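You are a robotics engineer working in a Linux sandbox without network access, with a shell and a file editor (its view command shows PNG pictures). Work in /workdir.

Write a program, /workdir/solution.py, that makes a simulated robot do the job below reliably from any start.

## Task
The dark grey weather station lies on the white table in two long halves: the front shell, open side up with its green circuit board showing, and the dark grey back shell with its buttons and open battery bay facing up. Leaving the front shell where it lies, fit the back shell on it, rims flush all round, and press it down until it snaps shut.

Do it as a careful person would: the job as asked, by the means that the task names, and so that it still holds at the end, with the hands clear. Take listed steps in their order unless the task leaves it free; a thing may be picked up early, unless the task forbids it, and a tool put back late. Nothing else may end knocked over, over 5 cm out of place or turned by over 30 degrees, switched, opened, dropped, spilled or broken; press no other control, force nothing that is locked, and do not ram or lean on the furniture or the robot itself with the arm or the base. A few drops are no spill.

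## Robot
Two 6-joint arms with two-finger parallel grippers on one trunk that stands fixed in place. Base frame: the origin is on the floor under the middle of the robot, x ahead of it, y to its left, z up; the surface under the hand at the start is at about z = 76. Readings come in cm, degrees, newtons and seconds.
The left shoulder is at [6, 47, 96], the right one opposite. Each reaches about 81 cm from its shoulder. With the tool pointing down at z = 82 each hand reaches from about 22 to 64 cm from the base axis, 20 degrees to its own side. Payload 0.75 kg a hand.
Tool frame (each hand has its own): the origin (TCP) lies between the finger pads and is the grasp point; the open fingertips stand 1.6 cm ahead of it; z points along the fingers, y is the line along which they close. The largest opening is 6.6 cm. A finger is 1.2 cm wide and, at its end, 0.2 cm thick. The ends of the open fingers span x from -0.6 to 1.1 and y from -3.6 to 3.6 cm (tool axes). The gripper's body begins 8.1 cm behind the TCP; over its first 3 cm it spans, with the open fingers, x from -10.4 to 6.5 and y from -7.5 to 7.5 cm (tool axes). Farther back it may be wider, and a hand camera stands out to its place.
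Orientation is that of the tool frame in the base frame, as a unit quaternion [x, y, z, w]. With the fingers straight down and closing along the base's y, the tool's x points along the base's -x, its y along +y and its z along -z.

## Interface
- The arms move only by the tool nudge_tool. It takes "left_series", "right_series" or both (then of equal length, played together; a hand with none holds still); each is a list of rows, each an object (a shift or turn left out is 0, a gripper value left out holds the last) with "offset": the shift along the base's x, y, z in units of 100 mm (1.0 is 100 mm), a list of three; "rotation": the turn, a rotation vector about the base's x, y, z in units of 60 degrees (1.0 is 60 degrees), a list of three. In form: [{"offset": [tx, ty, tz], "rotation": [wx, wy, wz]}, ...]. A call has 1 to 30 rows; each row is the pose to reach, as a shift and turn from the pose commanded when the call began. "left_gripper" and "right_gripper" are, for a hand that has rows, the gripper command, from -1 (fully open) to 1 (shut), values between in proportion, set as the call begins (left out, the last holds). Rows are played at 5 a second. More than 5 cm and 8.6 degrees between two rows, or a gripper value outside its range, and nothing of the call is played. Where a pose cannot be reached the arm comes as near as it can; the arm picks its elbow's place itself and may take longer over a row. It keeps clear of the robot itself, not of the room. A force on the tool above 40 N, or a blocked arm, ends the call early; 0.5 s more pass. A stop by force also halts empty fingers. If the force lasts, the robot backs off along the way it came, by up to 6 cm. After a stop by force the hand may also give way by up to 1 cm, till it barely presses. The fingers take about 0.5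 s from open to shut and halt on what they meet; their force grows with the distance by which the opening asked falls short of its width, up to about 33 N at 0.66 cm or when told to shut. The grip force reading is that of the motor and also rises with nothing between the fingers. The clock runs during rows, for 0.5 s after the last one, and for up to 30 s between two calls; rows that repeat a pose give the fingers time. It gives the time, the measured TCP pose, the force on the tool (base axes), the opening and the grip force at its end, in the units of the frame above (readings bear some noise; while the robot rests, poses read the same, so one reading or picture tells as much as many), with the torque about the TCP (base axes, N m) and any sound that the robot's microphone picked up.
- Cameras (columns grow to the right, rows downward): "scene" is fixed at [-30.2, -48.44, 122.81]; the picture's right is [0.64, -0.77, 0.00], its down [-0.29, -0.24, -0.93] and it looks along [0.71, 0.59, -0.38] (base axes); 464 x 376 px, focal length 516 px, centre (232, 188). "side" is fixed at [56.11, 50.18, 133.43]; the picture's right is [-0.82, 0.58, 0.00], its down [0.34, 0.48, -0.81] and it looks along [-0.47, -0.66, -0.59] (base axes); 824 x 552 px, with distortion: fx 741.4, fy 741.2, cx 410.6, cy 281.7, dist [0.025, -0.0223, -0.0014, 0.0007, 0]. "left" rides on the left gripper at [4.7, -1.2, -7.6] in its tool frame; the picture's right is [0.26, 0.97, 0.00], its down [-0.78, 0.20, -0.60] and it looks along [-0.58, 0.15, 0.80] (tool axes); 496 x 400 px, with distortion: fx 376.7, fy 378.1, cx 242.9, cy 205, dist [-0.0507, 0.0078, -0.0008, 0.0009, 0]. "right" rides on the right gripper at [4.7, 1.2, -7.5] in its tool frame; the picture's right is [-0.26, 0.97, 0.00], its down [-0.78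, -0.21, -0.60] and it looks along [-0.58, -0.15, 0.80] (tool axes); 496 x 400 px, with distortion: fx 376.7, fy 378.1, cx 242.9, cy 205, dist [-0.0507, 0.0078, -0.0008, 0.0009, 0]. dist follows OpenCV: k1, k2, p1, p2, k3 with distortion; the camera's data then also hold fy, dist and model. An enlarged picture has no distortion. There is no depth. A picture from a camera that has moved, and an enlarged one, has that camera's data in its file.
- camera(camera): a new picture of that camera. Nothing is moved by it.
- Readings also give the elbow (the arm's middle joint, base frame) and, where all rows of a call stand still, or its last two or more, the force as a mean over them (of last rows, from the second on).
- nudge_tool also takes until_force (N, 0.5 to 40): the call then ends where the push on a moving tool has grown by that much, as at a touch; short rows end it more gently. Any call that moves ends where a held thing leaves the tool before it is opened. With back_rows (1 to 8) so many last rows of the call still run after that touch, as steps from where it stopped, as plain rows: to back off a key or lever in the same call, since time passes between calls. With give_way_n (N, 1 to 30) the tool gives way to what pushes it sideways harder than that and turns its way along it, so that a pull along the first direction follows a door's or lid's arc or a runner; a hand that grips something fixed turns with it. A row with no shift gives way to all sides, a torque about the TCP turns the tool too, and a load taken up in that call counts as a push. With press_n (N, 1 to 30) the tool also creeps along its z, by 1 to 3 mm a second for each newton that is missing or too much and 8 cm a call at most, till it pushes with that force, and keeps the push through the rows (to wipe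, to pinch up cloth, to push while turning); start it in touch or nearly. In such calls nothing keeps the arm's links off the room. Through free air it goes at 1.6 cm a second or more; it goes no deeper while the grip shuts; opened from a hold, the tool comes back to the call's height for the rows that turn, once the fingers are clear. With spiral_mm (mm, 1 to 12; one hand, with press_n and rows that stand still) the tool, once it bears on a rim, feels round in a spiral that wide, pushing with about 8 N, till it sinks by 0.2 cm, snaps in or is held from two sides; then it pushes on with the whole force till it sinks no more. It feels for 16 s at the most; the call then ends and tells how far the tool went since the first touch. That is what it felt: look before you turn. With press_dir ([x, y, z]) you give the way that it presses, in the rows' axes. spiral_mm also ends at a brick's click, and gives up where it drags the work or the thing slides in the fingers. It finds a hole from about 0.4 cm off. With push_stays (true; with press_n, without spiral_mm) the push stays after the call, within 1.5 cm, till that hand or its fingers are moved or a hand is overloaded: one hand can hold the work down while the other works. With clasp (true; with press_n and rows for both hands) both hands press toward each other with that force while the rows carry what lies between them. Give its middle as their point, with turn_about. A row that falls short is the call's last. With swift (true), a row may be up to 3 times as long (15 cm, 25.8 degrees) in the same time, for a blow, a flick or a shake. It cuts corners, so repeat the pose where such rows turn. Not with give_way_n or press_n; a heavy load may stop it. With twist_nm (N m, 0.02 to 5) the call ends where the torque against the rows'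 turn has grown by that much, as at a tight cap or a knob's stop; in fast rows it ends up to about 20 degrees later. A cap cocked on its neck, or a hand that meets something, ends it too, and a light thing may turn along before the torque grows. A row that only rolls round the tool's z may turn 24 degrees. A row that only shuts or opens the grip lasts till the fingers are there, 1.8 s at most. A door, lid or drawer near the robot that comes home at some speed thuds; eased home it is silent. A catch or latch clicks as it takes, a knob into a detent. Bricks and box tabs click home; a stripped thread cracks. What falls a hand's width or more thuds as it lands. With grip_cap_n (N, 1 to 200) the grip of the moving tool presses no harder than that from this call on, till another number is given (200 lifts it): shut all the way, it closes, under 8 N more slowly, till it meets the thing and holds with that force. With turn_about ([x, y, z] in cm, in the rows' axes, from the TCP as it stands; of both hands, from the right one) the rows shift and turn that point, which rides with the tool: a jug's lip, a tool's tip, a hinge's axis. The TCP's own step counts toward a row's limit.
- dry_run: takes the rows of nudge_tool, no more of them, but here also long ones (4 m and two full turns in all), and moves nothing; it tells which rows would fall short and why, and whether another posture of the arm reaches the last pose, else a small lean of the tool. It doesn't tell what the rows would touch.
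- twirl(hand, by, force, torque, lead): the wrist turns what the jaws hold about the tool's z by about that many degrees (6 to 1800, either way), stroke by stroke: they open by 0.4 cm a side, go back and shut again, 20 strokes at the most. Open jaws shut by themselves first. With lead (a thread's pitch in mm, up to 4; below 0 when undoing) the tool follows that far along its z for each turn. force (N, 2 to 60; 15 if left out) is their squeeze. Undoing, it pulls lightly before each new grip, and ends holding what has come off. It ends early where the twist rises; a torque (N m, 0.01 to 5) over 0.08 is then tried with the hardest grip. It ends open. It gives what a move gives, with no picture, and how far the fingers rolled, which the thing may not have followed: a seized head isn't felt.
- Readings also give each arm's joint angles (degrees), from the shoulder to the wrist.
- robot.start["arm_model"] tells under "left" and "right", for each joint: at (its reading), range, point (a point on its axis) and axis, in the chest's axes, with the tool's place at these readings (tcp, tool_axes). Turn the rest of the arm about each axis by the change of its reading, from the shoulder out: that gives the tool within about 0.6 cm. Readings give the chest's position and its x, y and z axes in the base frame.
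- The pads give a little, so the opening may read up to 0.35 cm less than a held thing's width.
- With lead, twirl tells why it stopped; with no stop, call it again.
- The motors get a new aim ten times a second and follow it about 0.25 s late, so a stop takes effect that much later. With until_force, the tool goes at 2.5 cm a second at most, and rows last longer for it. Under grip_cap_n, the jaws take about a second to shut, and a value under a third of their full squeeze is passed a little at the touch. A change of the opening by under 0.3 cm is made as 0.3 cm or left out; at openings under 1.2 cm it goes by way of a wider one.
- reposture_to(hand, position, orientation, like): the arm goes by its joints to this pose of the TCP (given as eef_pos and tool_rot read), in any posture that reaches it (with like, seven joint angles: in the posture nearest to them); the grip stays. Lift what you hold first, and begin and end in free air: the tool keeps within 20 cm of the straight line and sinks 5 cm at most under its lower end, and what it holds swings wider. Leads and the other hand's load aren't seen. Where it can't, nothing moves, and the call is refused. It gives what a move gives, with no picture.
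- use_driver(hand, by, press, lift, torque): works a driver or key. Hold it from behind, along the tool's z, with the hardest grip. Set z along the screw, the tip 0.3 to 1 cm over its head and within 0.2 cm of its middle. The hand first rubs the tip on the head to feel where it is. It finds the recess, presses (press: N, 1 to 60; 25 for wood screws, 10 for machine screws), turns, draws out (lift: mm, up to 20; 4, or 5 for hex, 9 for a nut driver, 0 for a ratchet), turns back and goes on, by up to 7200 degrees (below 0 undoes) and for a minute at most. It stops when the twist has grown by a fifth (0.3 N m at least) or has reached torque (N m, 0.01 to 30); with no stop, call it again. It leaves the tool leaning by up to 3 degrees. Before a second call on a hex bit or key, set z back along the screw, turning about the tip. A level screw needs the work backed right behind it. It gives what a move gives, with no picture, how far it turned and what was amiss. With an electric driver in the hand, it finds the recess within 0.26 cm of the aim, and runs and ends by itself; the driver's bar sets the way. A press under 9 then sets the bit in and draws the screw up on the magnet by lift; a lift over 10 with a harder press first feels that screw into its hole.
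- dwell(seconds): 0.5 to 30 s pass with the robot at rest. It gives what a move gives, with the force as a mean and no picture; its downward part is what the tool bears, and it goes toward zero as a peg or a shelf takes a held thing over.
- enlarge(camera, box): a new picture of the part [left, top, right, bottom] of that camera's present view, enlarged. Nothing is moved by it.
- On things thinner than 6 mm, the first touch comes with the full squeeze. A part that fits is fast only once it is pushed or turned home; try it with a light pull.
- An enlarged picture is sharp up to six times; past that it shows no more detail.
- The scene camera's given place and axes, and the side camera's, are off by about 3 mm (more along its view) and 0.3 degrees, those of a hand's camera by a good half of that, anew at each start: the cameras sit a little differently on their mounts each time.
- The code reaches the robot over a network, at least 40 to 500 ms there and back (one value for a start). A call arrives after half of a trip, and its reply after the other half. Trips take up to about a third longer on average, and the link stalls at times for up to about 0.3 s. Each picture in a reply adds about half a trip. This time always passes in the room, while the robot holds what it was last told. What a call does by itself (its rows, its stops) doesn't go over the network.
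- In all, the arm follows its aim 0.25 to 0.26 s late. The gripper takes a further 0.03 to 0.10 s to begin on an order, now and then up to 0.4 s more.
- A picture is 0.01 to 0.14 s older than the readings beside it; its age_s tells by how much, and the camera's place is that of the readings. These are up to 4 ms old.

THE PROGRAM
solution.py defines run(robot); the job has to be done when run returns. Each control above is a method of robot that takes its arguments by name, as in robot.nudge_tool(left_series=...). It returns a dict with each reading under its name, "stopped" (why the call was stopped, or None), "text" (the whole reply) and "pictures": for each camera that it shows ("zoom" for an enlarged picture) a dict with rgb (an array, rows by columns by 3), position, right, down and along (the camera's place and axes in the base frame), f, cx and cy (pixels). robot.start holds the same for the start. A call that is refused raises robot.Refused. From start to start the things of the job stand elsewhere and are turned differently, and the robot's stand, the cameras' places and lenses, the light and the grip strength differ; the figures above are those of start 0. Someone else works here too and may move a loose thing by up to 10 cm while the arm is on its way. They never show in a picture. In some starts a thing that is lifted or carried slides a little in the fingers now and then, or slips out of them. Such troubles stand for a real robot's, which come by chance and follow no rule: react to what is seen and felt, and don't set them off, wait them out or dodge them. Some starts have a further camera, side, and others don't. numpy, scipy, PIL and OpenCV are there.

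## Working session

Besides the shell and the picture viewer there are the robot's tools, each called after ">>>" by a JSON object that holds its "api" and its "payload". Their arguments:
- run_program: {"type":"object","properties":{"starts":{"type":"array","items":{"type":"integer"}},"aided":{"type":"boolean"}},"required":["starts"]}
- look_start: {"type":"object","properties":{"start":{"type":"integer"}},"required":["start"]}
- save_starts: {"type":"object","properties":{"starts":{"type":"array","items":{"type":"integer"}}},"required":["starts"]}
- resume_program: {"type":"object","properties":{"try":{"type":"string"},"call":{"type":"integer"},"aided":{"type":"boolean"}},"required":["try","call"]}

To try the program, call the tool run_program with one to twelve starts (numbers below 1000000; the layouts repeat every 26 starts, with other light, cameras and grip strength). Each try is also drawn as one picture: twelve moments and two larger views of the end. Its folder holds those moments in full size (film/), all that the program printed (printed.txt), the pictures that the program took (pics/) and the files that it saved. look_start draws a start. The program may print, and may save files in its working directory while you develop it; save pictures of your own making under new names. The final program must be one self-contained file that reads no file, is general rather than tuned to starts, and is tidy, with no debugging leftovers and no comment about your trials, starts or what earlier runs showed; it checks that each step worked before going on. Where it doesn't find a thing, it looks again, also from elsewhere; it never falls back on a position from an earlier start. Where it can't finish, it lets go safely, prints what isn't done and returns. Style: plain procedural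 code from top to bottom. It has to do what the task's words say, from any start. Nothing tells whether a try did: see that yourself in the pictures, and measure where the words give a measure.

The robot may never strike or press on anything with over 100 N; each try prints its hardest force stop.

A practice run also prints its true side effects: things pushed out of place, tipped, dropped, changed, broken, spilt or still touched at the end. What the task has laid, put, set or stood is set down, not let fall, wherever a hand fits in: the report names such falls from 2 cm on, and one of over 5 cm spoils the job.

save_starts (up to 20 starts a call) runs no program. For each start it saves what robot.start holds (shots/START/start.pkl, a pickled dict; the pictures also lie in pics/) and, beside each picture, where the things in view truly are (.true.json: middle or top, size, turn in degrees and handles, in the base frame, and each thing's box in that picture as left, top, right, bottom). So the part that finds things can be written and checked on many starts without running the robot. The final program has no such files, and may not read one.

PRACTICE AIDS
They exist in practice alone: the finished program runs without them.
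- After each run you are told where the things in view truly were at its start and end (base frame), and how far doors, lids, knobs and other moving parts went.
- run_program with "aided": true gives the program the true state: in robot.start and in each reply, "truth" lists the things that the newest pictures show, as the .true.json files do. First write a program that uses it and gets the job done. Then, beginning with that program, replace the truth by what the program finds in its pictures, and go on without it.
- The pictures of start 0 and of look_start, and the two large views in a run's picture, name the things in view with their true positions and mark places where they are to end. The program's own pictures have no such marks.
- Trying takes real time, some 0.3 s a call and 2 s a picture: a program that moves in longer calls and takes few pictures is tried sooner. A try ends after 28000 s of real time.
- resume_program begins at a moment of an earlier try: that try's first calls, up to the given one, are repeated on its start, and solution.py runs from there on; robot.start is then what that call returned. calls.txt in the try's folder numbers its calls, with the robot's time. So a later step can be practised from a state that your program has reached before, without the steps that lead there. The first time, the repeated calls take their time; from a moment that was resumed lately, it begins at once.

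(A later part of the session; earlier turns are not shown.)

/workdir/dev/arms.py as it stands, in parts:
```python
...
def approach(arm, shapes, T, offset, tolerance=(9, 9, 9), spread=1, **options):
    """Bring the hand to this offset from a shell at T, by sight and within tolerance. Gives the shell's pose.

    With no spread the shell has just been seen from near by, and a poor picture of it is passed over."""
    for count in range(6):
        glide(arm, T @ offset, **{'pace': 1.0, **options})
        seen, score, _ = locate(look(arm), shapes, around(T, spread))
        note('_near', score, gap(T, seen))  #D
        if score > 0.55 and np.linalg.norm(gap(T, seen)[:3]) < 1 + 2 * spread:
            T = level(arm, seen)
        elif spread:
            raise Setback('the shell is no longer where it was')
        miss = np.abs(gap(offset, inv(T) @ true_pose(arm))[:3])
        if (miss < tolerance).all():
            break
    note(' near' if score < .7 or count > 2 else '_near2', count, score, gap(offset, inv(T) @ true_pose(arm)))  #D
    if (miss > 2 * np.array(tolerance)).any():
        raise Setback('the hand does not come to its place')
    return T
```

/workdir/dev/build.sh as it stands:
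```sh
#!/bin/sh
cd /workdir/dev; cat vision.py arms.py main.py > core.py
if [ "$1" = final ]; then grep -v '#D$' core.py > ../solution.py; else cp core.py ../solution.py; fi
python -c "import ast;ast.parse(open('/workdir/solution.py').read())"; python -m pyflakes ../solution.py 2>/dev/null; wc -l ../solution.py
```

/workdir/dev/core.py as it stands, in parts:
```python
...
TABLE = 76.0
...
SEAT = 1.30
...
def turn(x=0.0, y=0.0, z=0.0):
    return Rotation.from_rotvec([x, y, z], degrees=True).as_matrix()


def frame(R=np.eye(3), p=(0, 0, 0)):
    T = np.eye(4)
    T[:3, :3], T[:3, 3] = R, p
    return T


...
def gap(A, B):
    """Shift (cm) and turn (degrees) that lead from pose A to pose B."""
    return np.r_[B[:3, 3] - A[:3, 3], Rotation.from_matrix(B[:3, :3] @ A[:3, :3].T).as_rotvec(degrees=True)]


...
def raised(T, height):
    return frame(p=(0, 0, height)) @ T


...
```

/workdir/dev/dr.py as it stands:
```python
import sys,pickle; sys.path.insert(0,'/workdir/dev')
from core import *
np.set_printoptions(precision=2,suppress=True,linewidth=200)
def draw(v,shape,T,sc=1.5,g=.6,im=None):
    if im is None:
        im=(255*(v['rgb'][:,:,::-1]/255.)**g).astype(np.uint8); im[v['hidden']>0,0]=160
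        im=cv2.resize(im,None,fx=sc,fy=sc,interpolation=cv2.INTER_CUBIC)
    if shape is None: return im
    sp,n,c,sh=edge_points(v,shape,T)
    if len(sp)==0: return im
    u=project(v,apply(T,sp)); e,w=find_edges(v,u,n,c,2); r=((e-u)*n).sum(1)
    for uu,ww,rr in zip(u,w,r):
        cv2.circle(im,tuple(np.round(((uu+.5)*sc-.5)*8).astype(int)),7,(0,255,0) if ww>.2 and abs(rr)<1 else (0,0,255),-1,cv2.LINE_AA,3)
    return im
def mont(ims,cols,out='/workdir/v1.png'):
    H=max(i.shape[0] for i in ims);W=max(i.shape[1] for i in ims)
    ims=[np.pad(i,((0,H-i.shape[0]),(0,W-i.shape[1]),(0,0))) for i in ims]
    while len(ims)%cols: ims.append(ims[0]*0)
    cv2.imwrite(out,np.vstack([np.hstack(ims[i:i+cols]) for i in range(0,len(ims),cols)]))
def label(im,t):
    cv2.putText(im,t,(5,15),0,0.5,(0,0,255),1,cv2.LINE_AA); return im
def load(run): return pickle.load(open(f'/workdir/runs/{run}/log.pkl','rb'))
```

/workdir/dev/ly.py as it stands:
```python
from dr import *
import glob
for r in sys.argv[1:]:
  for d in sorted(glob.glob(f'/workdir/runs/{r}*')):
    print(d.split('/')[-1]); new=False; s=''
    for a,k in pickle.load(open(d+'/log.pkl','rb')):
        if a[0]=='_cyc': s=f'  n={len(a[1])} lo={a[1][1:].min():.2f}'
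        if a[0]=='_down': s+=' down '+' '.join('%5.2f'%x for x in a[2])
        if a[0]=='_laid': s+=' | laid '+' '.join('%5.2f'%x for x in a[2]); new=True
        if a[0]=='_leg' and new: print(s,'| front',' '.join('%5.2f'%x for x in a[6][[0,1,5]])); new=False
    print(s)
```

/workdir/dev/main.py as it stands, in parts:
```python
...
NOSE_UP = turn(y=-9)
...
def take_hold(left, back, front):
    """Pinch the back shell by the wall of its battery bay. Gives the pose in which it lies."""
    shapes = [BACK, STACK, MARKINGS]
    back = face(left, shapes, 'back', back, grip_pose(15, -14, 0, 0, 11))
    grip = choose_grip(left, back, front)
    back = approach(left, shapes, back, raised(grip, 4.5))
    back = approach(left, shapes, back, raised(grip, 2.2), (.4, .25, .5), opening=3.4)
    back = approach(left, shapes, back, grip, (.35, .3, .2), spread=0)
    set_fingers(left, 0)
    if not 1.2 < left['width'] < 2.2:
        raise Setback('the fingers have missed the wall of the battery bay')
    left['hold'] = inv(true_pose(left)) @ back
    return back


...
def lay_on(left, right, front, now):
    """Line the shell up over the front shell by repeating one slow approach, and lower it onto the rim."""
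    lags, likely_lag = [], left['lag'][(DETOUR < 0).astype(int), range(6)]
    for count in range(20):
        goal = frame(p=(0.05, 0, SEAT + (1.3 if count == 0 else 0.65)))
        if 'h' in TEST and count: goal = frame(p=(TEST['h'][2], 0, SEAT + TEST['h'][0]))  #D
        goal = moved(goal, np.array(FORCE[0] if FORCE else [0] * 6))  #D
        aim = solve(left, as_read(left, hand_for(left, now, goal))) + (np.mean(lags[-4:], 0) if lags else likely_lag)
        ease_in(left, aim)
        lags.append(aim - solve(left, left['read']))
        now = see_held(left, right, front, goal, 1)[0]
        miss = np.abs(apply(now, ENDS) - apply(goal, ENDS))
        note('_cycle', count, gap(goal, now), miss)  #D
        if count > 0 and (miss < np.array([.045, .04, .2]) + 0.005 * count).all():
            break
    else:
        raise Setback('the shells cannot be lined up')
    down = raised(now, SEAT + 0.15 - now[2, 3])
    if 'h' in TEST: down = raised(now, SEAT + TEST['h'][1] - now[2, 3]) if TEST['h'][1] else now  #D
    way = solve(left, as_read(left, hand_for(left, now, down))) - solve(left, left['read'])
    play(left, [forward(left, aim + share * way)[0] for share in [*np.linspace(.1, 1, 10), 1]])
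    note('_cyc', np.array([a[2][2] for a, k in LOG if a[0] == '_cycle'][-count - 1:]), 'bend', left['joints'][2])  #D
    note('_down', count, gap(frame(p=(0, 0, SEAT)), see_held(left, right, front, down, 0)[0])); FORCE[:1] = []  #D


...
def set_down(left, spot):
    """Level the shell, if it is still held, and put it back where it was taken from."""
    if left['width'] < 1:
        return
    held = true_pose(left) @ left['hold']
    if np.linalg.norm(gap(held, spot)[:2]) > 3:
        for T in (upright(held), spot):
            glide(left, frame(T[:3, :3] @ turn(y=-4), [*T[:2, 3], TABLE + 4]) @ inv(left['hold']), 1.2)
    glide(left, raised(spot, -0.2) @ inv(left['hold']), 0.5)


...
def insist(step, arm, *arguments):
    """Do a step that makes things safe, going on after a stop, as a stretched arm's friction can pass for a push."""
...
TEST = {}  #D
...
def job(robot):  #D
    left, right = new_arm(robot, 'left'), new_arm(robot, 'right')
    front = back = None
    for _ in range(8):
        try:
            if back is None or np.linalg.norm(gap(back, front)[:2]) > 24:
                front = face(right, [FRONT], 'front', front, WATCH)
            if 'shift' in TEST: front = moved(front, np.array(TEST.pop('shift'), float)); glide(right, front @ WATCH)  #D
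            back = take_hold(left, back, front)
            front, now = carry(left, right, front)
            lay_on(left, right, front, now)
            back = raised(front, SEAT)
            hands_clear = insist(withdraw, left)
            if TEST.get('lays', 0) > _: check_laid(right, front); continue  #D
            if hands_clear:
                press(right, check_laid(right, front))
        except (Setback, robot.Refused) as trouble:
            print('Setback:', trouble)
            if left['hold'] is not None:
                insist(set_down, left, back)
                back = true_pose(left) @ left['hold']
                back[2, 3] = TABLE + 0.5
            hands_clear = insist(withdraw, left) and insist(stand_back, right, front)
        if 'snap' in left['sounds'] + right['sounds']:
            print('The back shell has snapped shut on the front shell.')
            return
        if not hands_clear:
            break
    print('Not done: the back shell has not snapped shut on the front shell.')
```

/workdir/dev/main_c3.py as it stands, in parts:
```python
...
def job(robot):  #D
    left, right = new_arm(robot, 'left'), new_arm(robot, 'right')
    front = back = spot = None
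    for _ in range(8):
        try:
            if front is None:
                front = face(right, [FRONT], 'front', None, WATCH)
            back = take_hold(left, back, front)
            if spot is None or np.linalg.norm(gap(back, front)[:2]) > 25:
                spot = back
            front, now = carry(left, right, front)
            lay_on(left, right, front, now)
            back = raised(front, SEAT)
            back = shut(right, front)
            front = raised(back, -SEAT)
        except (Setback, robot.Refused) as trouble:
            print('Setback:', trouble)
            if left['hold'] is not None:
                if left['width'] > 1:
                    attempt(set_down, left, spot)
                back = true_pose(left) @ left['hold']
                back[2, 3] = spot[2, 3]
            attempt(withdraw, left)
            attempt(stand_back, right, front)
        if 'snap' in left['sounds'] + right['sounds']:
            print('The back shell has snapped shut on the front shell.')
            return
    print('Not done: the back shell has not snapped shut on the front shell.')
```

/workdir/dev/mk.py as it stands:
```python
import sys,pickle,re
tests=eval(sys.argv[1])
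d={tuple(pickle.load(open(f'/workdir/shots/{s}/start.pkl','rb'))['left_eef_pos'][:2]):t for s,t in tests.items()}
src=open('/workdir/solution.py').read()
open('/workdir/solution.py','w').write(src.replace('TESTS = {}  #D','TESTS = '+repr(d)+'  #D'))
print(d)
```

View /workdir/v1.png

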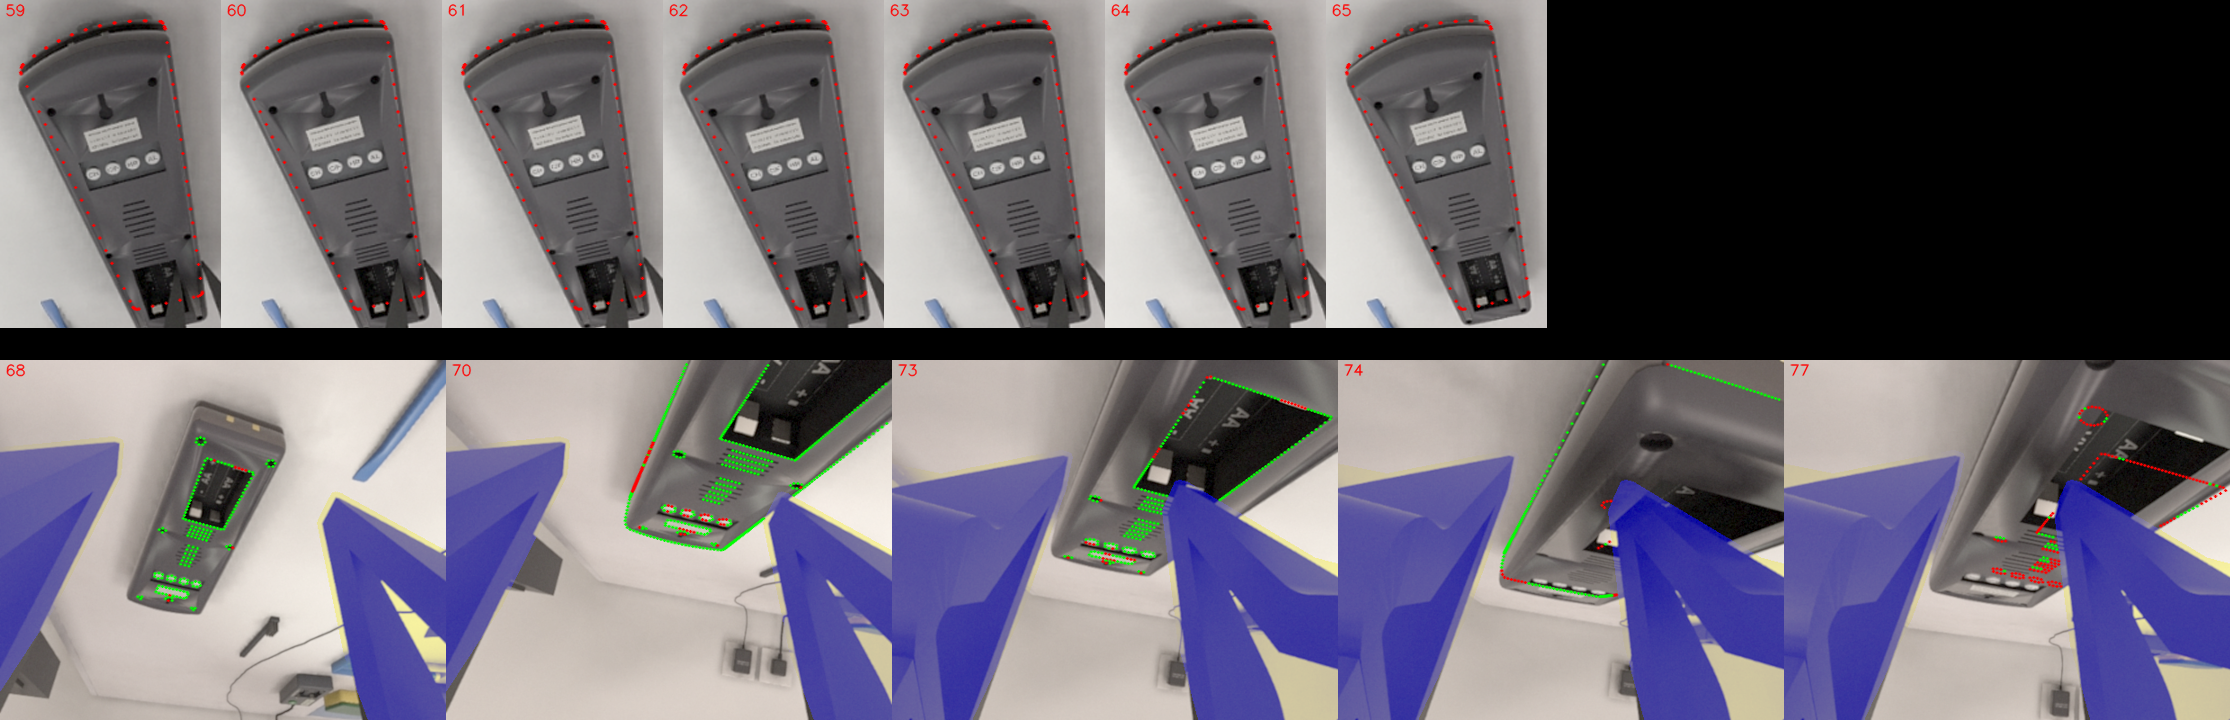

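```bash
cd /workdir/dev; python - <<'E'
a=open('arms.py').read()
a=a.replace("""        if score > 0.55 and np.linalg.norm(gap(T, seen)[:3]) < 1 + 2 * spread:
""","""        shift, twist = np.linalg.norm(gap(T, seen).reshape(2, 3), axis=1)
        if score > 0.55 and shift < 0.6 + 2.4 * spread and twist < 2 + 8 * spread:
""")
a=a.replace("and a poor picture of it is passed over.","and a poor or contradicting picture is passed over.")
open('arms.py','w').write(a)
m=open('main.py').read()
m=m.replace("if not 1.2 < left['width'] < 2.2:","if not 1.5 < left['width'] < 1.9:")
m=m.replace("goal = frame(p=(0.05, 0, SEAT + (1.3 if count == 0 else 0.65)))","goal = frame(turn(y=-0.2), (0.08, 0, SEAT + (1.4 if count == 0 else 0.85)))")
m=m.replace("        if 'h' in TEST and count: goal = frame(p=(TEST['h'][2], 0, SEAT + TEST['h'][0]))  #D\n","")
m=m.replace("down = raised(now, SEAT + 0.15 - now[2, 3])","down = raised(now, SEAT + 0.5 - now[2, 3])")
m=m.replace("    if 'h' in TEST: down = raised(now, SEAT + TEST['h'][1] - now[2, 3]) if TEST['h'][1] else now  #D\n","")
m=m.replace("and lower it onto the rim.","and lower it till it nearly bears.")
m=m.replace("frame(T[:3, :3] @ turn(y=-4), [*T[:2, 3], TABLE + 4])","frame(T[:3, :3] @ NOSE_UP, [*T[:2, 3], TABLE + 4])")
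m=m.replace("and put it back where it was taken from.","and put it back on its spot on the table.")
m=m.replace("""    front = back = None
""","""    front = back = spot = None
    front_bare = True
""")
m=m.replace("""            if back is None or np.linalg.norm(gap(back, front)[:2]) > 24:
""","""            if front_bare:
""")
m=m.replace("""            back = take_hold(left, back, front)
""","""            back = take_hold(left, back, front)
            if front_bare:
                spot, front_bare = back, False
""")
m=m.replace("""                insist(set_down, left, back)
""","""                front_bare = insist(set_down, left, spot) and left['width'] > 1
""")
open('main.py','w').write(m)
E
./build.sh; python mk.py "{0:{'lays':5},7:{'lays':5},21:{'lays':5},24:{'lays':5},11:{'lays':5},6:{'lays':5}}"
```

```text
746 ../solution.py
{(33.75, 10.83): {'lays': 5}, (33.58, 11.28): {'lays': 5}, (33.01, 12.82): {'lays': 5}, (36.04, 21.23): {'lays': 5}, (33.13, 12.59): {'lays': 5}, (32.24, 14.65): {'lays': 5}}
```

>>> {"api": "run_program", "payload": {"starts": [0,7,21,24,11,6]}}

```text
start 0: the program ran to its end; ended at 547 s after 249 calls; force stops 0; side effects: none; picture: runs/036_start0/film.png
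truly, at the start (base frame, cm): grey station front shell middle [33.2, -14.9, 76.7], turned -92.0 degrees; grey station alarm button middle [33.2, 10.5, 77.8], slid to -0.0 (shut 0.0, open 0.1); grey station hour button middle [34.4, 10.5, 77.8], slid to -0.0 (shut 0.0, open 0.1); grey station unit button middle [35.6, 10.5, 77.8], slid to -0.0 (shut 0.0, open 0.1); grey station channel button middle [36.8, 10.5, 77.7], slid to -0.0 (shut 0.0, open 0.1); grey station talk button middle [32.8, -26.7, 76.8], slid to -0.0 (shut 0.0, open 0.1); grey station back shell middle [35.0, 15.0, 77.0], turned -90.0 degrees; grey station second battery slot spring middle [34.3, 19.4, 77.0], slid to -0.0 (shut 0.0, open 0.2); grey station first battery slot spring middle [35.8, 24.3, 77.0], slid to -0.0 (shut 0.0, open 0.2); circuit brush middle [48.8, -35.3, 76.9], turned 86.0 degrees; plastic pry tool middle [48.8, 0.9, 76.3], turned -94.0 degrees; cross-head screwdriver middle [53.0, 14.5, 76.9], turned -70.0 degrees; stand cord middle [56.6, -40.8, 76.5]; sensor channel switch middle [62.4, 27.4, 78.9], slid to 0.0 (shut 0.0, open 1.6); sensor send button middle [65.2, 24.1, 78.7], slid to -0.0 (shut 0.0, open 0.1); weather station stand middle [67.8, 7.4, 78.9], turned -134.0 degrees
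truly, at the end (base frame, cm): grey station front shell middle [32.6, -13.8, 76.7], turned -93.0 degrees; grey station back shell middle [32.6, -13.8, 78.2], turned -93.0 degrees; grey station hour button middle [31.8, -18.3, 78.9], slid to -0.0 (shut 0.0, open 0.1); grey station alarm button middle [30.6, -18.2, 78.9], slid to -0.0 (shut 0.0, open 0.1); grey station unit button middle [33.0, -18.3, 78.9], slid to -0.0 (shut 0.0, open 0.1); grey station second battery slot spring middle [32.0, -9.3, 78.1], slid to -0.0 (shut 0.0, open 0.2); grey station channel button middle [34.2, -18.4, 78.9], slid to -0.0 (shut 0.0, open 0.1); grey station first battery slot spring middle [33.7, -4.5, 78.1], slid to -0.0 (shut 0.0, open 0.2); plastic pry tool middle [48.8, 0.9, 76.3], turned -94.0 degrees; cross-head screwdriver middle [53.0, 14.5, 76.9], turned -70.0 degrees; circuit brush middle [48.8, -35.3, 76.9], turned 86.0 degrees; battery tester middle [52.0, 46.5, 77.1], turned -96.0 degrees; sensor cover middle [63.0, 32.1, 78.6], turned -82.0 degrees; outdoor sensor middle [63.5, 28.5, 77.3], turned -82.0 degrees; alkaline battery middle [51.8, 58.5, 77.1], turned 5.0 degrees; stand cord middle [56.6, -40.8, 76.5]
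truly, parts that move: grey station alarm button slides from 0 (shut) to 1 (open) mm: -0 at the start, -0 to -0 on the way, -0 at the end; grey station hour button slides from 0 (shut) to 1 (open) mm: -0 at the start, -0 to -0 on the way, -0 at the end; grey station unit button slides from 0 (shut) to 1 (open) mm: -0 at the start, -0 to -0 on the way, -0 at the end; grey station channel button slides from 0 (shut) to 1 (open) mm: -0 at the start, -0 to -0 on the way, -0 at the end; grey station talk button slides from 0 (shut) to 1 (open) mm: -0 at the start, -0 to -0 on the way, -0 at the end; grey station second battery slot spring slides from 0 (shut) to 2 (open) mm: -0 at the start, -0 to -0 on the way, -0 at the end; grey station first battery slot spring slides from 0 (shut) to 2 (open) mm: -0 at the start, -0 to -0 on the way, -0 at the end; sensor channel switch slides from 0 (shut) to 16 (open) mm: 0 at the start, 0 to 0 on the way, 0 at the end
{'lays': 5}
face back 0.9 1.0 [0.44, -0.06, -0.23, 0.68, -0.63, -0.85]
 near 3 0.95 [-0.13, 0.07, -0.25, 0.46, -0.05, 0.1]
face back 0.9 1.0 [0.59, -0.33, -0.26, -0.53, -1.08, -0.63]
face back 0.9 1.0 [0.59, -0.47, -0.28, -0.43, -0.97, -0.69]
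face back 0.9 1.0 [0.71, -0.35, -0.25, -0.41, -1.46, -0.43]
face back 0.9 1.0 [0.57, -0.18, -0.28, -0.01, -1.11, -0.35]
heard right snap
press 18 [-0.07, 0.08, 0.34]
The back shell has snapped shut on the front shell.

start 7: the program ran to its end; ended at 660 s after 319 calls; force stops 0; side effects: none; picture: runs/036_start7/film.png
truly, at the start (base frame, cm): grey station front shell middle [36.7, -16.2, 76.7], turned -82.0 degrees; grey station alarm button middle [33.2, 10.5, 77.8], slid to -0.0 (shut 0.0, open 0.1); grey station hour button middle [34.4, 10.5, 77.8], slid to -0.0 (shut 0.0, open 0.1); grey station unit button middle [35.6, 10.5, 77.8], slid to -0.0 (shut 0.0, open 0.1); grey station channel button middle [36.8, 10.5, 77.7], slid to -0.0 (shut 0.0, open 0.1); grey station back shell middle [35.0, 15.0, 77.0], turned -90.0 degrees; grey station second battery slot spring middle [34.3, 19.4, 77.0], slid to -0.0 (shut 0.0, open 0.2); grey station talk button middle [38.4, -27.9, 76.8], slid to -0.0 (shut 0.0, open 0.1); grey station first battery slot spring middle [35.8, 24.3, 77.0], slid to -0.0 (shut 0.0, open 0.2); plastic pry tool middle [48.8, 0.9, 76.3], turned -94.0 degrees; cross-head screwdriver middle [53.0, 14.5, 76.9], turned -70.0 degrees; circuit brush middle [48.8, -35.3, 76.9], turned 86.0 degrees; stand cord middle [56.6, -40.8, 76.5]; sensor channel switch middle [62.4, 27.4, 78.9], slid to 0.0 (shut 0.0, open 1.6); sensor send button middle [65.2, 24.1, 78.7], slid to -0.0 (shut 0.0, open 0.1); outdoor sensor middle [63.5, 28.5, 77.3], turned -82.0 degrees
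truly, at the end (base frame, cm): grey station front shell middle [35.3, -11.8, 76.7], turned -81.0 degrees; grey station back shell middle [35.3, -11.8, 78.2], turned -81.0 degrees; grey station channel button middle [37.7, -16.0, 78.9], slid to -0.0 (shut 0.0, open 0.1); grey station unit button middle [36.5, -16.2, 78.9], slid to -0.0 (shut 0.0, open 0.1); grey station hour button middle [35.4, -16.4, 78.9], slid to -0.0 (shut 0.0, open 0.1); grey station alarm button middle [34.2, -16.5, 78.9], slid to -0.0 (shut 0.0, open 0.1); grey station second battery slot spring middle [33.9, -7.5, 78.1], slid to -0.0 (shut 0.0, open 0.2); grey station first battery slot spring middle [34.6, -2.5, 78.1], slid to -0.0 (shut 0.0, open 0.2); grey station talk button middle [37.1, -23.5, 76.7], slid to -0.0 (shut 0.0, open 0.1); plastic pry tool middle [48.8, 0.9, 76.3], turned -94.0 degrees; tester button middle [50.4, 43.4, 78.4], slid to -0.0 (shut 0.0, open 0.1); cross-head screwdriver middle [53.0, 14.5, 76.9], turned -70.0 degrees; circuit brush middle [48.8, -35.3, 76.9], turned 86.0 degrees; battery tester middle [52.0, 46.5, 77.1], turned -96.0 degrees; sensor cover middle [63.0, 32.1, 78.6], turned -82.0 degrees; battery tester slot spring middle [52.6, 52.0, 77.9], slid to -0.0 (shut 0.0, open 0.2)
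truly, parts that move: grey station alarm button slides from 0 (shut) to 1 (open) mm: -0 at the start, -0 to -0 on the way, -0 at the end; grey station hour button slides from 0 (shut) to 1 (open) mm: -0 at the start, -0 to -0 on the way, -0 at the end; grey station unit button slides from 0 (shut) to 1 (open) mm: -0 at the start, -0 to -0 on the way, -0 at the end; grey station channel button slides from 0 (shut) to 1 (open) mm: -0 at the start, -0 to -0 on the way, -0 at the end; grey station second battery slot spring slides from 0 (shut) to 2 (open) mm: -0 at the start, -0 to -0 on the way, -0 at the end; grey station talk button slides from 0 (shut) to 1 (open) mm: -0 at the start, -0 to -0 on the way, -0 at the end; grey station first battery slot spring slides from 0 (shut) to 2 (open) mm: -0 at the start, -0 to -0 on the way, -0 at the end; sensor channel switch slides from 0 (shut) to 16 (open) mm: 0 at the start, 0 to 0 on the way, 0 at the end
{'lays': 5}
press 27 [0.0, 0.18, 0.31]
Setback: the shells have not snapped under the press
press 27 [-0.09, -0.01, 0.18]
Setback: the shells have not snapped under the press
heard right snap
press 18 [-0.25, -0.27, 0.14]
The back shell has snapped shut on the front shell.

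start 21: the program ran to its end; ended at 475 s after 221 calls; force stops 0; side effects: none; picture: runs/036_start21/film.png
truly, at the start (base frame, cm): grey station front shell middle [37.0, -18.3, 76.7], turned -99.0 degrees; grey station talk button middle [35.2, -30.0, 76.8], slid to -0.0 (shut 0.0, open 0.1); grey station back shell middle [35.0, 10.0, 77.0], turned -90.0 degrees; grey station second battery slot spring middle [34.3, 14.4, 77.0], slid to -0.0 (shut 0.0, open 0.2); grey station alarm button middle [33.2, 5.5, 77.8], slid to -0.0 (shut 0.0, open 0.1); grey station hour button middle [34.4, 5.5, 77.8], slid to -0.0 (shut 0.0, open 0.1); grey station unit button middle [35.6, 5.5, 77.8], slid to -0.0 (shut 0.0, open 0.1); grey station channel button middle [36.8, 5.5, 77.7], slid to -0.0 (shut 0.0, open 0.1); grey station first battery slot spring middle [35.8, 19.3, 77.0], slid to -0.0 (shut 0.0, open 0.2); circuit brush middle [48.8, -40.3, 76.9], turned 86.0 degrees; cross-head screwdriver middle [53.0, 9.5, 76.9], turned -70.0 degrees; plastic pry tool middle [48.8, -4.1, 76.3], turned -94.0 degrees; sensor channel switch middle [62.4, 22.4, 78.9], slid to 0.0 (shut 0.0, open 1.6); stand cord middle [56.5, -45.8, 76.5]; tester button middle [50.4, 38.4, 78.4], slid to -0.0 (shut 0.0, open 0.1); sensor send button middle [65.2, 19.1, 78.7], slid to -0.0 (shut 0.0, open 0.1)
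truly, at the end (base frame, cm): grey station front shell middle [37.6, -16.0, 76.7], turned -98.0 degrees; grey station back shell middle [37.6, -16.0, 78.2], turned -98.0 degrees; grey station second battery slot spring middle [37.4, -11.5, 78.1], slid to -0.0 (shut 0.0, open 0.2); grey station hour button middle [36.4, -20.4, 78.9], slid to -0.0 (shut 0.0, open 0.1); grey station unit button middle [37.6, -20.5, 78.9], slid to -0.0 (shut 0.0, open 0.1); grey station alarm button middle [35.2, -20.2, 78.9], slid to -0.0 (shut 0.0, open 0.1); grey station channel button middle [38.8, -20.7, 78.9], slid to -0.0 (shut 0.0, open 0.1); plastic pry tool middle [48.8, -4.1, 76.3], turned -94.0 degrees; tester button middle [50.4, 38.4, 78.4], slid to -0.0 (shut 0.0, open 0.1); battery tester middle [52.0, 41.5, 77.1], turned -96.0 degrees; cross-head screwdriver middle [53.0, 9.5, 76.9], turned -70.0 degrees; battery tester slot spring middle [52.6, 47.0, 77.9], slid to -0.0 (shut 0.0, open 0.2); circuit brush middle [48.8, -40.3, 76.9], turned 86.0 degrees; sensor cover middle [63.0, 27.1, 78.6], turned -82.0 degrees; sensor channel switch middle [62.4, 22.4, 78.9], slid to 0.0 (shut 0.0, open 1.6); alkaline battery middle [51.8, 53.5, 77.1], turned 5.0 degrees
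truly, parts that move: grey station talk button slides from 0 (shut) to 1 (open) mm: -0 at the start, -0 to -0 on the way, -0 at the end; grey station second battery slot spring slides from 0 (shut) to 2 (open) mm: -0 at the start, -0 to -0 on the way, -0 at the end; grey station alarm button slides from 0 (shut) to 1 (open) mm: -0 at the start, -0 to -0 on the way, -0 at the end; grey station hour button slides from 0 (shut) to 1 (open) mm: -0 at the start, -0 to -0 on the way, -0 at the end; grey station unit button slides from 0 (shut) to 1 (open) mm: -0 at the start, -0 to -0 on the way, -0 at the end; grey station channel button slides from 0 (shut) to 1 (open) mm: -0 at the start, -0 to -0 on the way, -0 at the end; grey station first battery slot spring slides from 0 (shut) to 2 (open) mm: -0 at the start, -0 to -0 on the way, -0 at the end; sensor channel switch slides from 0 (shut) to 16 (open) mm: 0 at the start, 0 to 0 on the way, 0 at the end
{'lays': 5}
heard right snap
press 18 [-0.07, -0.1, 0.14]
The back shell has snapped shut on the front shell.

start 24: the program ran to its end; ended at 450 s after 248 calls; force stops 0; side effects: none; picture: runs/036_start24/film.png
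truly, at the start (base frame, cm): grey station front shell middle [41.9, -11.4, 76.7], turned -83.0 degrees; grey station talk button middle [43.3, -23.2, 76.8], slid to -0.0 (shut 0.0, open 0.1); grey station alarm button middle [38.2, 15.5, 77.8], slid to -0.0 (shut 0.0, open 0.1); grey station hour button middle [39.4, 15.5, 77.8], slid to -0.0 (shut 0.0, open 0.1); grey station back shell middle [40.0, 20.0, 77.0], turned -90.0 degrees; grey station unit button middle [40.6, 15.5, 77.8], slid to -0.0 (shut 0.0, open 0.1); grey station second battery slot spring middle [39.3, 24.4, 77.0], slid to -0.0 (shut 0.0, open 0.2); grey station channel button middle [41.8, 15.5, 77.7], slid to -0.0 (shut 0.0, open 0.1); grey station first battery slot spring middle [40.8, 29.3, 77.0], slid to -0.0 (shut 0.0, open 0.2); circuit brush middle [53.8, -30.3, 76.9], turned 86.0 degrees; plastic pry tool middle [53.8, 5.9, 76.3], turned -94.0 degrees; cross-head screwdriver middle [58.0, 19.5, 76.9], turned -70.0 degrees; stand cord middle [61.6, -35.8, 76.5]; sensor channel switch middle [67.4, 32.4, 78.9], slid to 0.0 (shut 0.0, open 1.6); screw tray middle [72.0, -33.5, 76.8], turned -95.0 degrees; grey station battery cover middle [77.6, -20.9, 76.2], turned -154.0 degrees
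truly, at the end (base frame, cm): grey station front shell middle [41.9, -10.3, 76.7], turned -83.0 degrees; grey station back shell middle [41.9, -10.3, 78.2], turned -83.0 degrees; grey station unit button middle [43.0, -14.7, 78.9], slid to -0.0 (shut 0.0, open 0.1); grey station channel button middle [44.2, -14.5, 78.9], slid to -0.0 (shut 0.0, open 0.1); grey station hour button middle [41.8, -14.8, 78.9], slid to -0.0 (shut 0.0, open 0.1); grey station second battery slot spring middle [40.6, -6.0, 78.1], slid to -0.0 (shut 0.0, open 0.2); grey station alarm button middle [40.6, -15.0, 78.9], slid to -0.0 (shut 0.0, open 0.1); grey station first battery slot spring middle [41.5, -0.9, 78.1], slid to -0.0 (shut 0.0, open 0.2); grey station talk button middle [43.2, -22.1, 76.7], slid to -0.0 (shut 0.0, open 0.1); plastic pry tool middle [53.8, 5.9, 76.3], turned -94.0 degrees; cross-head screwdriver middle [58.0, 19.5, 76.9], turned -70.0 degrees; circuit brush middle [53.8, -30.3, 76.9], turned 86.0 degrees; battery tester middle [57.0, 51.5, 77.1], turned -96.0 degrees; stand cord middle [61.6, -35.8, 76.5]; screw tray middle [72.0, -33.5, 76.8], turned -95.0 degrees; alkaline battery middle [56.8, 63.5, 77.1], turned 5.0 degrees
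truly, parts that move: grey station talk button slides from 0 (shut) to 1 (open) mm: -0 at the start, -0 to -0 on the way, -0 at the end; grey station alarm button slides from 0 (shut) to 1 (open) mm: -0 at the start, -0 to -0 on the way, -0 at the end; grey station hour button slides from 0 (shut) to 1 (open) mm: -0 at the start, -0 to -0 on the way, -0 at the end; grey station unit button slides from 0 (shut) to 1 (open) mm: -0 at the start, -0 to -0 on the way, -0 at the end; grey station second battery slot spring slides from 0 (shut) to 2 (open) mm: -0 at the start, -0 to -0 on the way, -0 at the end; grey station channel button slides from 0 (shut) to 1 (open) mm: -0 at the start, -0 to -0 on the way, -0 at the end; grey station first battery slot spring slides from 0 (shut) to 2 (open) mm: -0 at the start, -0 to -0 on the way, -0 at the end; sensor channel switch slides from 0 (shut) to 16 (open) mm: 0 at the start, 0 to 0 on the way, 0 at the end
{'lays': 5}
 near 3 0.9 [0.32, 0.05, 0.3, -0.28, -0.55, 0.35]
 near 5 0.96 [0.01, 0.03, 0.12, -0.23, -0.21, -0.06]
heard right snap
press 23 [0.22, 0.21, 0.69]
The back shell has snapped shut on the front shell.

start 11: the program ran to its end; ended at 735 s after 297 calls; force stops 0; side effects: none; picture: runs/036_start11/film.png
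truly, at the start (base frame, cm): grey station front shell middle [41.1, -19.0, 76.7], turned -100.0 degrees; grey station alarm button middle [38.2, 5.5, 77.8], slid to -0.0 (shut 0.0, open 0.1); grey station second battery slot spring middle [39.3, 14.4, 77.0], slid to -0.0 (shut 0.0, open 0.2); grey station back shell middle [40.0, 10.0, 77.0], turned -90.0 degrees; grey station hour button middle [39.4, 5.5, 77.8], slid to -0.0 (shut 0.0, open 0.1); grey station unit button middle [40.6, 5.5, 77.8], slid to -0.0 (shut 0.0, open 0.1); grey station talk button middle [39.0, -30.7, 76.8], slid to -0.0 (shut 0.0, open 0.1); grey station channel button middle [41.8, 5.5, 77.7], slid to -0.0 (shut 0.0, open 0.1); grey station first battery slot spring middle [40.8, 19.3, 77.0], slid to -0.0 (shut 0.0, open 0.2); circuit brush middle [53.8, -40.3, 76.9], turned 86.0 degrees; cross-head screwdriver middle [58.0, 9.5, 76.9], turned -70.0 degrees; plastic pry tool middle [53.8, -4.1, 76.3], turned -94.0 degrees; stand cord middle [61.5, -45.8, 76.5]; tester button middle [55.4, 38.4, 78.4], slid to -0.0 (shut 0.0, open 0.1); sensor channel switch middle [67.4, 22.4, 78.9], slid to 0.0 (shut 0.0, open 1.6); screw tray middle [72.0, -43.5, 76.8], turned -95.0 degrees
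truly, at the end (base frame, cm): grey station front shell middle [42.2, -17.0, 76.7], turned -98.0 degrees; grey station talk button middle [40.6, -28.7, 76.8], slid to -0.0 (shut 0.0, open 0.1); grey station first battery slot spring middle [41.2, 19.4, 77.0], slid to -0.0 (shut 0.0, open 0.2); grey station second battery slot spring middle [39.8, 14.5, 77.0], slid to -0.0 (shut 0.0, open 0.2); tester button middle [55.4, 38.4, 78.4], slid to -0.0 (shut 0.0, open 0.1); circuit brush middle [53.8, -40.3, 76.9], turned 86.0 degrees; grey station back shell middle [40.6, 10.1, 77.0], turned -89.0 degrees; battery tester middle [57.0, 41.5, 77.1], turned -96.0 degrees; grey station alarm button middle [38.9, 5.5, 77.8], slid to -0.0 (shut 0.0, open 0.1); grey station hour button middle [40.1, 5.6, 77.8], slid to -0.0 (shut 0.0, open 0.1); grey station unit button middle [41.3, 5.6, 77.8], slid to -0.0 (shut 0.0, open 0.1); grey station channel button middle [42.5, 5.6, 77.7], slid to -0.0 (shut 0.0, open 0.1); cross-head screwdriver middle [58.0, 9.5, 76.9], turned -70.0 degrees; battery tester slot spring middle [57.6, 47.0, 77.9], slid to -0.0 (shut 0.0, open 0.2); stand cord middle [61.5, -45.8, 76.5]; sensor cover middle [68.0, 27.1, 78.6], turned -82.0 degrees
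truly, parts that move: grey station alarm button slides from 0 (shut) to 1 (open) mm: -0 at the start, -0 to -0 on the way, -0 at the end; grey station second battery slot spring slides from 0 (shut) to 2 (open) mm: -0 at the start, -0 to -0 on the way, -0 at the end; grey station hour button slides from 0 (shut) to 1 (open) mm: -0 at the start, -0 to -0 on the way, -0 at the end; grey station unit button slides from 0 (shut) to 1 (open) mm: -0 at the start, -0 to -0 on the way, -0 at the end; grey station talk button slides from 0 (shut) to 1 (open) mm: -0 at the start, -0 to -0 on the way, -0 at the end; grey station channel button slides from 0 (shut) to 1 (open) mm: -0 at the start, -0 to -0 on the way, -0 at the end; grey station first battery slot spring slides from 0 (shut) to 2 (open) mm: -0 at the start, -0 to -0 on the way, -0 at the end; tester button slides from 0 (shut) to 1 (open) mm: -0 at the start, -0 to -0 on the way, -0 at the end
{'lays': 5}
Setback: the back shell is not to be found within reach
 near 4 0.93 [-0.12, -0.08, -0.48, -0.53, 0.53, 0.41]
held 0.78 0.74 [-0.32, 0.72, -0.49, 0.06, 9.48, 1.14]
held 0.79 0.77 [-0.08, -0.06, -0.21, -0.47, 0.55, -0.29]
held 0.8 0.86 [-0.08, -0.54, -0.3, -1.18, -0.17, 0.43]
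 near 3 0.89 [-0.01, -0.03, -0.09, 0.07, -0.09, 0.27]
held 0.77 0.72 [-0.37, 1.07, -0.11, 1.01, 5.77, 1.73]
held 0.8 0.68 [-0.44, 0.68, 0.45, -0.16, 1.29, 1.24]
press 27 [-0.11, -0.03, -0.56]
Setback: the shells have not snapped under the press
held 0.79 0.82 [0.0, -0.1, -0.18, -0.46, 0.29, 0.91]
press 27 [-0.1, -0.1, 0.23]
Setback: the shells have not snapped under the press
held 0.79 0.77 [-0.35, 0.95, 0.23, 0.14, 5.5, 1.85]
Setback: the back shell hangs too steeply in the fingers
Not done: the back shell has not snapped shut on the front shell.

start 6: the program ran to its end; ended at 446 s after 227 calls; force stops 0; side effects: none; picture: runs/036_start6/film.png
truly, at the start (base frame, cm): grey station front shell middle [36.6, -14.9, 76.7], turned -91.0 degrees; grey station alarm button middle [33.2, 10.5, 77.8], slid to -0.0 (shut 0.0, open 0.1); grey station hour button middle [34.4, 10.5, 77.8], slid to -0.0 (shut 0.0, open 0.1); grey station unit button middle [35.6, 10.5, 77.8], slid to -0.0 (shut 0.0, open 0.1); grey station back shell middle [35.0, 15.0, 77.0], turned -90.0 degrees; grey station channel button middle [36.8, 10.5, 77.7], slid to -0.0 (shut 0.0, open 0.1); grey station second battery slot spring middle [34.3, 19.4, 77.0], slid to -0.0 (shut 0.0, open 0.2); grey station first battery slot spring middle [35.8, 24.4, 77.0], slid to -0.0 (shut 0.0, open 0.2); grey station talk button middle [36.5, -26.7, 76.8], slid to -0.0 (shut 0.0, open 0.1); cross-head screwdriver middle [53.0, 14.5, 76.9], turned -70.0 degrees; plastic pry tool middle [48.8, 0.9, 76.3], turned -94.0 degrees; circuit brush middle [48.8, -35.2, 76.9], turned 86.0 degrees; sensor channel switch middle [62.4, 27.4, 78.9], slid to 0.0 (shut 0.0, open 1.6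); sensor send button middle [65.2, 24.1, 78.7], slid to -0.0 (shut 0.0, open 0.1); outdoor sensor middle [63.5, 28.5, 77.3], turned -82.0 degrees; sensor cover middle [63.0, 32.1, 78.6], turned -82.0 degrees
truly, at the end (base frame, cm): grey station front shell middle [35.7, -13.6, 76.7], turned -92.0 degrees; grey station back shell middle [35.7, -13.6, 78.2], turned -91.0 degrees; grey station channel button middle [37.4, -18.1, 78.9], slid to -0.0 (shut 0.0, open 0.1); grey station second battery slot spring middle [35.1, -9.1, 78.1], slid to -0.0 (shut 0.0, open 0.2); grey station unit button middle [36.2, -18.1, 78.9], slid to -0.0 (shut 0.0, open 0.1); grey station hour button middle [35.0, -18.0, 78.9], slid to -0.0 (shut 0.0, open 0.1); grey station alarm button middle [33.8, -18.0, 78.9], slid to -0.0 (shut 0.0, open 0.1); grey station first battery slot spring middle [36.7, -4.2, 78.1], slid to -0.0 (shut 0.0, open 0.2); plastic pry tool middle [48.8, 0.9, 76.3], turned -94.0 degrees; cross-head screwdriver middle [53.0, 14.5, 76.9], turned -70.0 degrees; circuit brush middle [48.8, -35.2, 76.9], turned 86.0 degrees; stand cord middle [56.6, -40.7, 76.5]; weather station stand middle [67.8, 7.5, 78.9], turned -134.0 degrees; screw tray middle [67.0, -38.5, 76.8], turned -95.0 degrees
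truly, parts that move: grey station alarm button slides from 0 (shut) to 1 (open) mm: -0 at the start, -0 to -0 on the way, -0 at the end; grey station hour button slides from 0 (shut) to 1 (open) mm: -0 at the start, -0 to -0 on the way, -0 at the end; grey station unit button slides from 0 (shut) to 1 (open) mm: -0 at the start, -0 to -0 on the way, -0 at the end; grey station channel button slides from 0 (shut) to 1 (open) mm: -0 at the start, -0 to -0 on the way, -0 at the end; grey station second battery slot spring slides from 0 (shut) to 2 (open) mm: -0 at the start, -0 to -0 on the way, -0 at the end; grey station first battery slot spring slides from 0 (shut) to 2 (open) mm: -0 at the start, -0 to -0 on the way, -0 at the end; grey station talk button slides from 0 (shut) to 1 (open) mm: -0 at the start, -0 to -0 on the way, -0 at the end; sensor channel switch slides from 0 (shut) to 16 (open) mm: 0 at the start, 0 to 0 on the way, 0 at the end
{'lays': 5}
face back 0.9 1.0 [0.11, -0.29, -0.32, -0.69, -0.09, -0.28]
 near 5 0.97 [-0.09, -0.08, -0.1, 0.0, 0.05, -0.23]
heard right snap
press 18 [0.01, -0.01, 0.85]
The back shell has snapped shut on the front shell.
```

```bash
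cd /workdir/dev; python ly.py 036
```

```text
036_start0
  n=4 lo=0.04 down -0.08  0.15  0.35  0.06  0.09  0.22 | laid -0.03  0.08  0.03 -0.09  0.04 -0.04 | front  0.04  0.05 -0.62
  n=10 lo=-0.10 down  0.02  0.02  0.50 -0.57  0.06  0.14 | laid  0.04  0.01  0.07 -0.31  0.10  0.16 | front -0.18  0.05  0.60
  n=5 lo=-0.06 down -0.08 -0.04  0.45 -0.03  0.14 -0.02 | laid -0.02 -0.02  0.11  0.26  0.04 -0.08 | front -0.16  0.33 -0.51
  n=4 lo=-0.11 down -0.05 -0.04  0.46  0.10  0.27  0.01 | laid  0.01 -0.03  0.09  0.51  0.10  0.08 | front -0.14  0.27 -0.33
  n=9 lo=-0.34 down  0.00  0.03  0.62 -0.40 -0.07  0.03 | laid  0.10 -0.00  0.09  0.12 -0.05  0.10 | front -0.38  0.18  0.08
  n=6 lo=-0.05 down  0.06 -0.04  0.54  0.20 -0.15 -0.11 | laid  0.09 -0.01  0.09 -0.19 -0.07 -0.04
036_start11
  n=5 lo=-0.25 down -0.01 -0.06  0.36 -0.32  0.03  0.13 | laid  0.08 -0.00  0.16  0.12 -0.11 -0.01 | front -0.35  0.33  0.82
  n=7 lo=-0.40 down  0.04 -0.01  0.46  0.05 -0.22  0.09 | laid  0.06 -0.03  0.13 -0.06 -0.08  0.00 | front  0.07 -0.01 -0.27
  n=7 lo=-0.36 down  0.02 -0.01  0.43 -0.34 -0.16 -0.06 | laid  0.09 -0.00  0.09 -0.28 -0.12 -0.20 | front  0.03  0.17 -0.10
  n=5 lo=-0.25 down  0.07  0.00  0.61  0.01 -0.25 -0.07 | laid  0.14 -0.00  0.13 -0.09 -0.21 -0.21 | front -0.19  0.18  0.65
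  n=3 lo=0.07 down -0.03 -0.09  0.26  0.40 -0.14 -0.26 | laid -0.08 -0.08  0.07 -0.21  0.31 -0.17 | front  0.31  0.33  0.11
  n=4 lo=0.10 down -0.06 -0.03  0.30 -0.32  0.09 -0.03 | laid -0.02  0.03  0.17  0.54 -0.14 -0.20 | front  1.33  1.02  1.33
  n=4 lo=0.10 down -0.06 -0.03  0.30 -0.32  0.09 -0.03 | laid -0.02  0.03  0.17  0.54 -0.14 -0.20
036_start21
  n=3 lo=-0.00 down -0.03  0.03  0.41 -0.10 -0.31  0.10 | laid  0.05  0.02  0.06 -0.18  0.05  0.03 | front -0.06  1.58  0.76
  n=3 lo=0.01 down  0.01  0.01  0.61 -0.24 -0.03  0.08 | laid  0.03  0.02  0.05  0.24  0.04  0.05 | front  0.34 -0.04 -0.56
  n=5 lo=-0.43 down -0.01 -0.01  0.42 -0.30  0.03  0.03 | laid  0.05 -0.02  0.05  0.22 -0.01 -0.08 | front  0.18  0.16 -0.20
  n=6 lo=-0.34 down -0.08 -0.01  0.30 -0.10  0.23  0.05 | laid  0.00  0.03  0.04 -0.12  0.08 -0.00 | front -0.15  0.28  1.15
  n=5 lo=-0.14 down -0.04 -0.04  0.30  0.10  0.09 -0.02 | laid -0.01 -0.10  0.06 -0.14  0.01  0.23 | front -0.01  0.17  0.04
  n=8 lo=-0.41 down  0.04  0.00  0.46  0.08  0.21  0.13 | laid  0.04  0.01  0.04  0.14  0.09  0.01
036_start24
  n=2 lo=0.12 down -0.04  0.05  0.51 -0.43 -0.13 -0.08 | laid  0.01  0.01  0.03 -0.17  0.26 -0.14 | front -0.09  0.05  0.32
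  n=10 lo=-0.28 down  0.02 -0.04  0.48 -0.04 -0.12 -0.12 | laid  0.01 -0.04  0.03 -0.00  0.30 -0.07 | front -0.10  0.14 -0.18
  n=4 lo=-0.05 down -0.05  0.00  0.50 -0.05 -0.15  0.03 | laid -0.02  0.00  0.03 -0.21  0.26 -0.00 | front -0.19  0.09 -0.05
  n=4 lo=-0.14 down -0.04 -0.03  0.41  0.01  0.21 -0.11 | laid -0.00 -0.01  0.02 -0.11  0.34 -0.05 | front -0.04  0.20 -0.15
  n=11 lo=-0.41 down  0.05  0.05  0.50 -0.18 -0.22  0.18 | laid  0.04  0.05  0.03  0.01  0.27  0.20 | front -0.09  0.09 -0.27
  n=6 lo=-0.20 down  0.02  0.05  0.48 -0.08 -0.27 -0.20 | laid  0.00  0.04  0.02 -0.20  0.25 -0.02
036_start6
  n=4 lo=-0.04 down -0.04 -0.04  0.36  0.07 -0.05 -0.23 | laid  0.04 -0.04  0.11  0.33  0.02 -0.19 | front -0.39  0.23 -0.08
  n=3 lo=-0.13 down  0.00 -0.05  0.53  0.07 -0.09 -0.25 | laid  0.03 -0.02  0.10  0.19  0.17 -0.01 | front -0.28  0.39 -0.38
  n=7 lo=-0.17 down  0.02 -0.06  0.43  0.45 -0.17 -0.44 | laid  0.12  0.00  0.14  0.28 -0.27 -0.14 | front -0.08  0.11 -0.50
  n=9 lo=-0.17 down -0.04  0.03  0.37  0.07  0.05  0.06 | laid  0.06  0.02  0.11  0.20 -0.22  0.07 | front -0.22  0.25  0.24
  n=3 lo=-0.15 down -0.05  0.01  0.50  0.13 -0.19 -0.13 | laid  0.01  0.01  0.13  0.18  0.01  0.01 | front -0.09  0.17 -0.06
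  n=3 lo=-0.07 down -0.05  0.04  0.45 -0.03  0.16  0.01 | laid  0.06  0.04  0.13  0.48 -0.16  0.08
036_start7
  n=9 lo=-0.13 down -0.01  0.04  0.16  0.39  0.27 -0.07 | laid -0.02  0.00  0.10 -0.22  0.02  0.05 | front -0.29  0.41 -0.29
  n=5 lo=-0.22 down -0.02 -0.01  0.33  0.21  0.09 -0.22 | laid -0.16 -0.10  0.02  0.05  0.11 -0.14 | front -0.29  0.37  0.10
  n=6 lo=-0.14 down  0.00  0.04  0.38  0.11  0.17 -0.24 | laid -0.00 -0.01  0.06  0.14  0.17 -0.27 | front -0.17  0.08  0.35
  n=4 lo=0.03 down -0.09 -0.06  0.16 -0.05  0.17 -0.10 | laid -0.16 -0.08  0.02 -0.05  0.07 -0.04 | front -0.45  0.35 -0.22
  n=7 lo=-0.28 down -0.07 -0.02  0.28  0.32  0.03  0.01 | laid -0.14 -0.06  0.06  0.36  0.08 -0.07 | front -0.17  0.23  0.09
  n=7 lo=-0.09 down  0.07 -0.09  0.39 -0.93 -0.23  0.39 | laid -0.15 -0.09  0.12 -0.20  0.14  0.04 | front -0.32  1.49  0.51
  n=5 lo=-0.25 down -0.07 -0.04  0.36 -0.19  0.09  0.02 | laid -0.19 -0.08  0.04  0.01 -0.10 -0.04 | front  0.30  1.11  0.12
  n=5 lo=-0.15 down -0.00 -0.06  0.36  0.28  0.03 -0.28 | laid -0.03 -0.07  0.06 -0.06  0.16 -0.19
```

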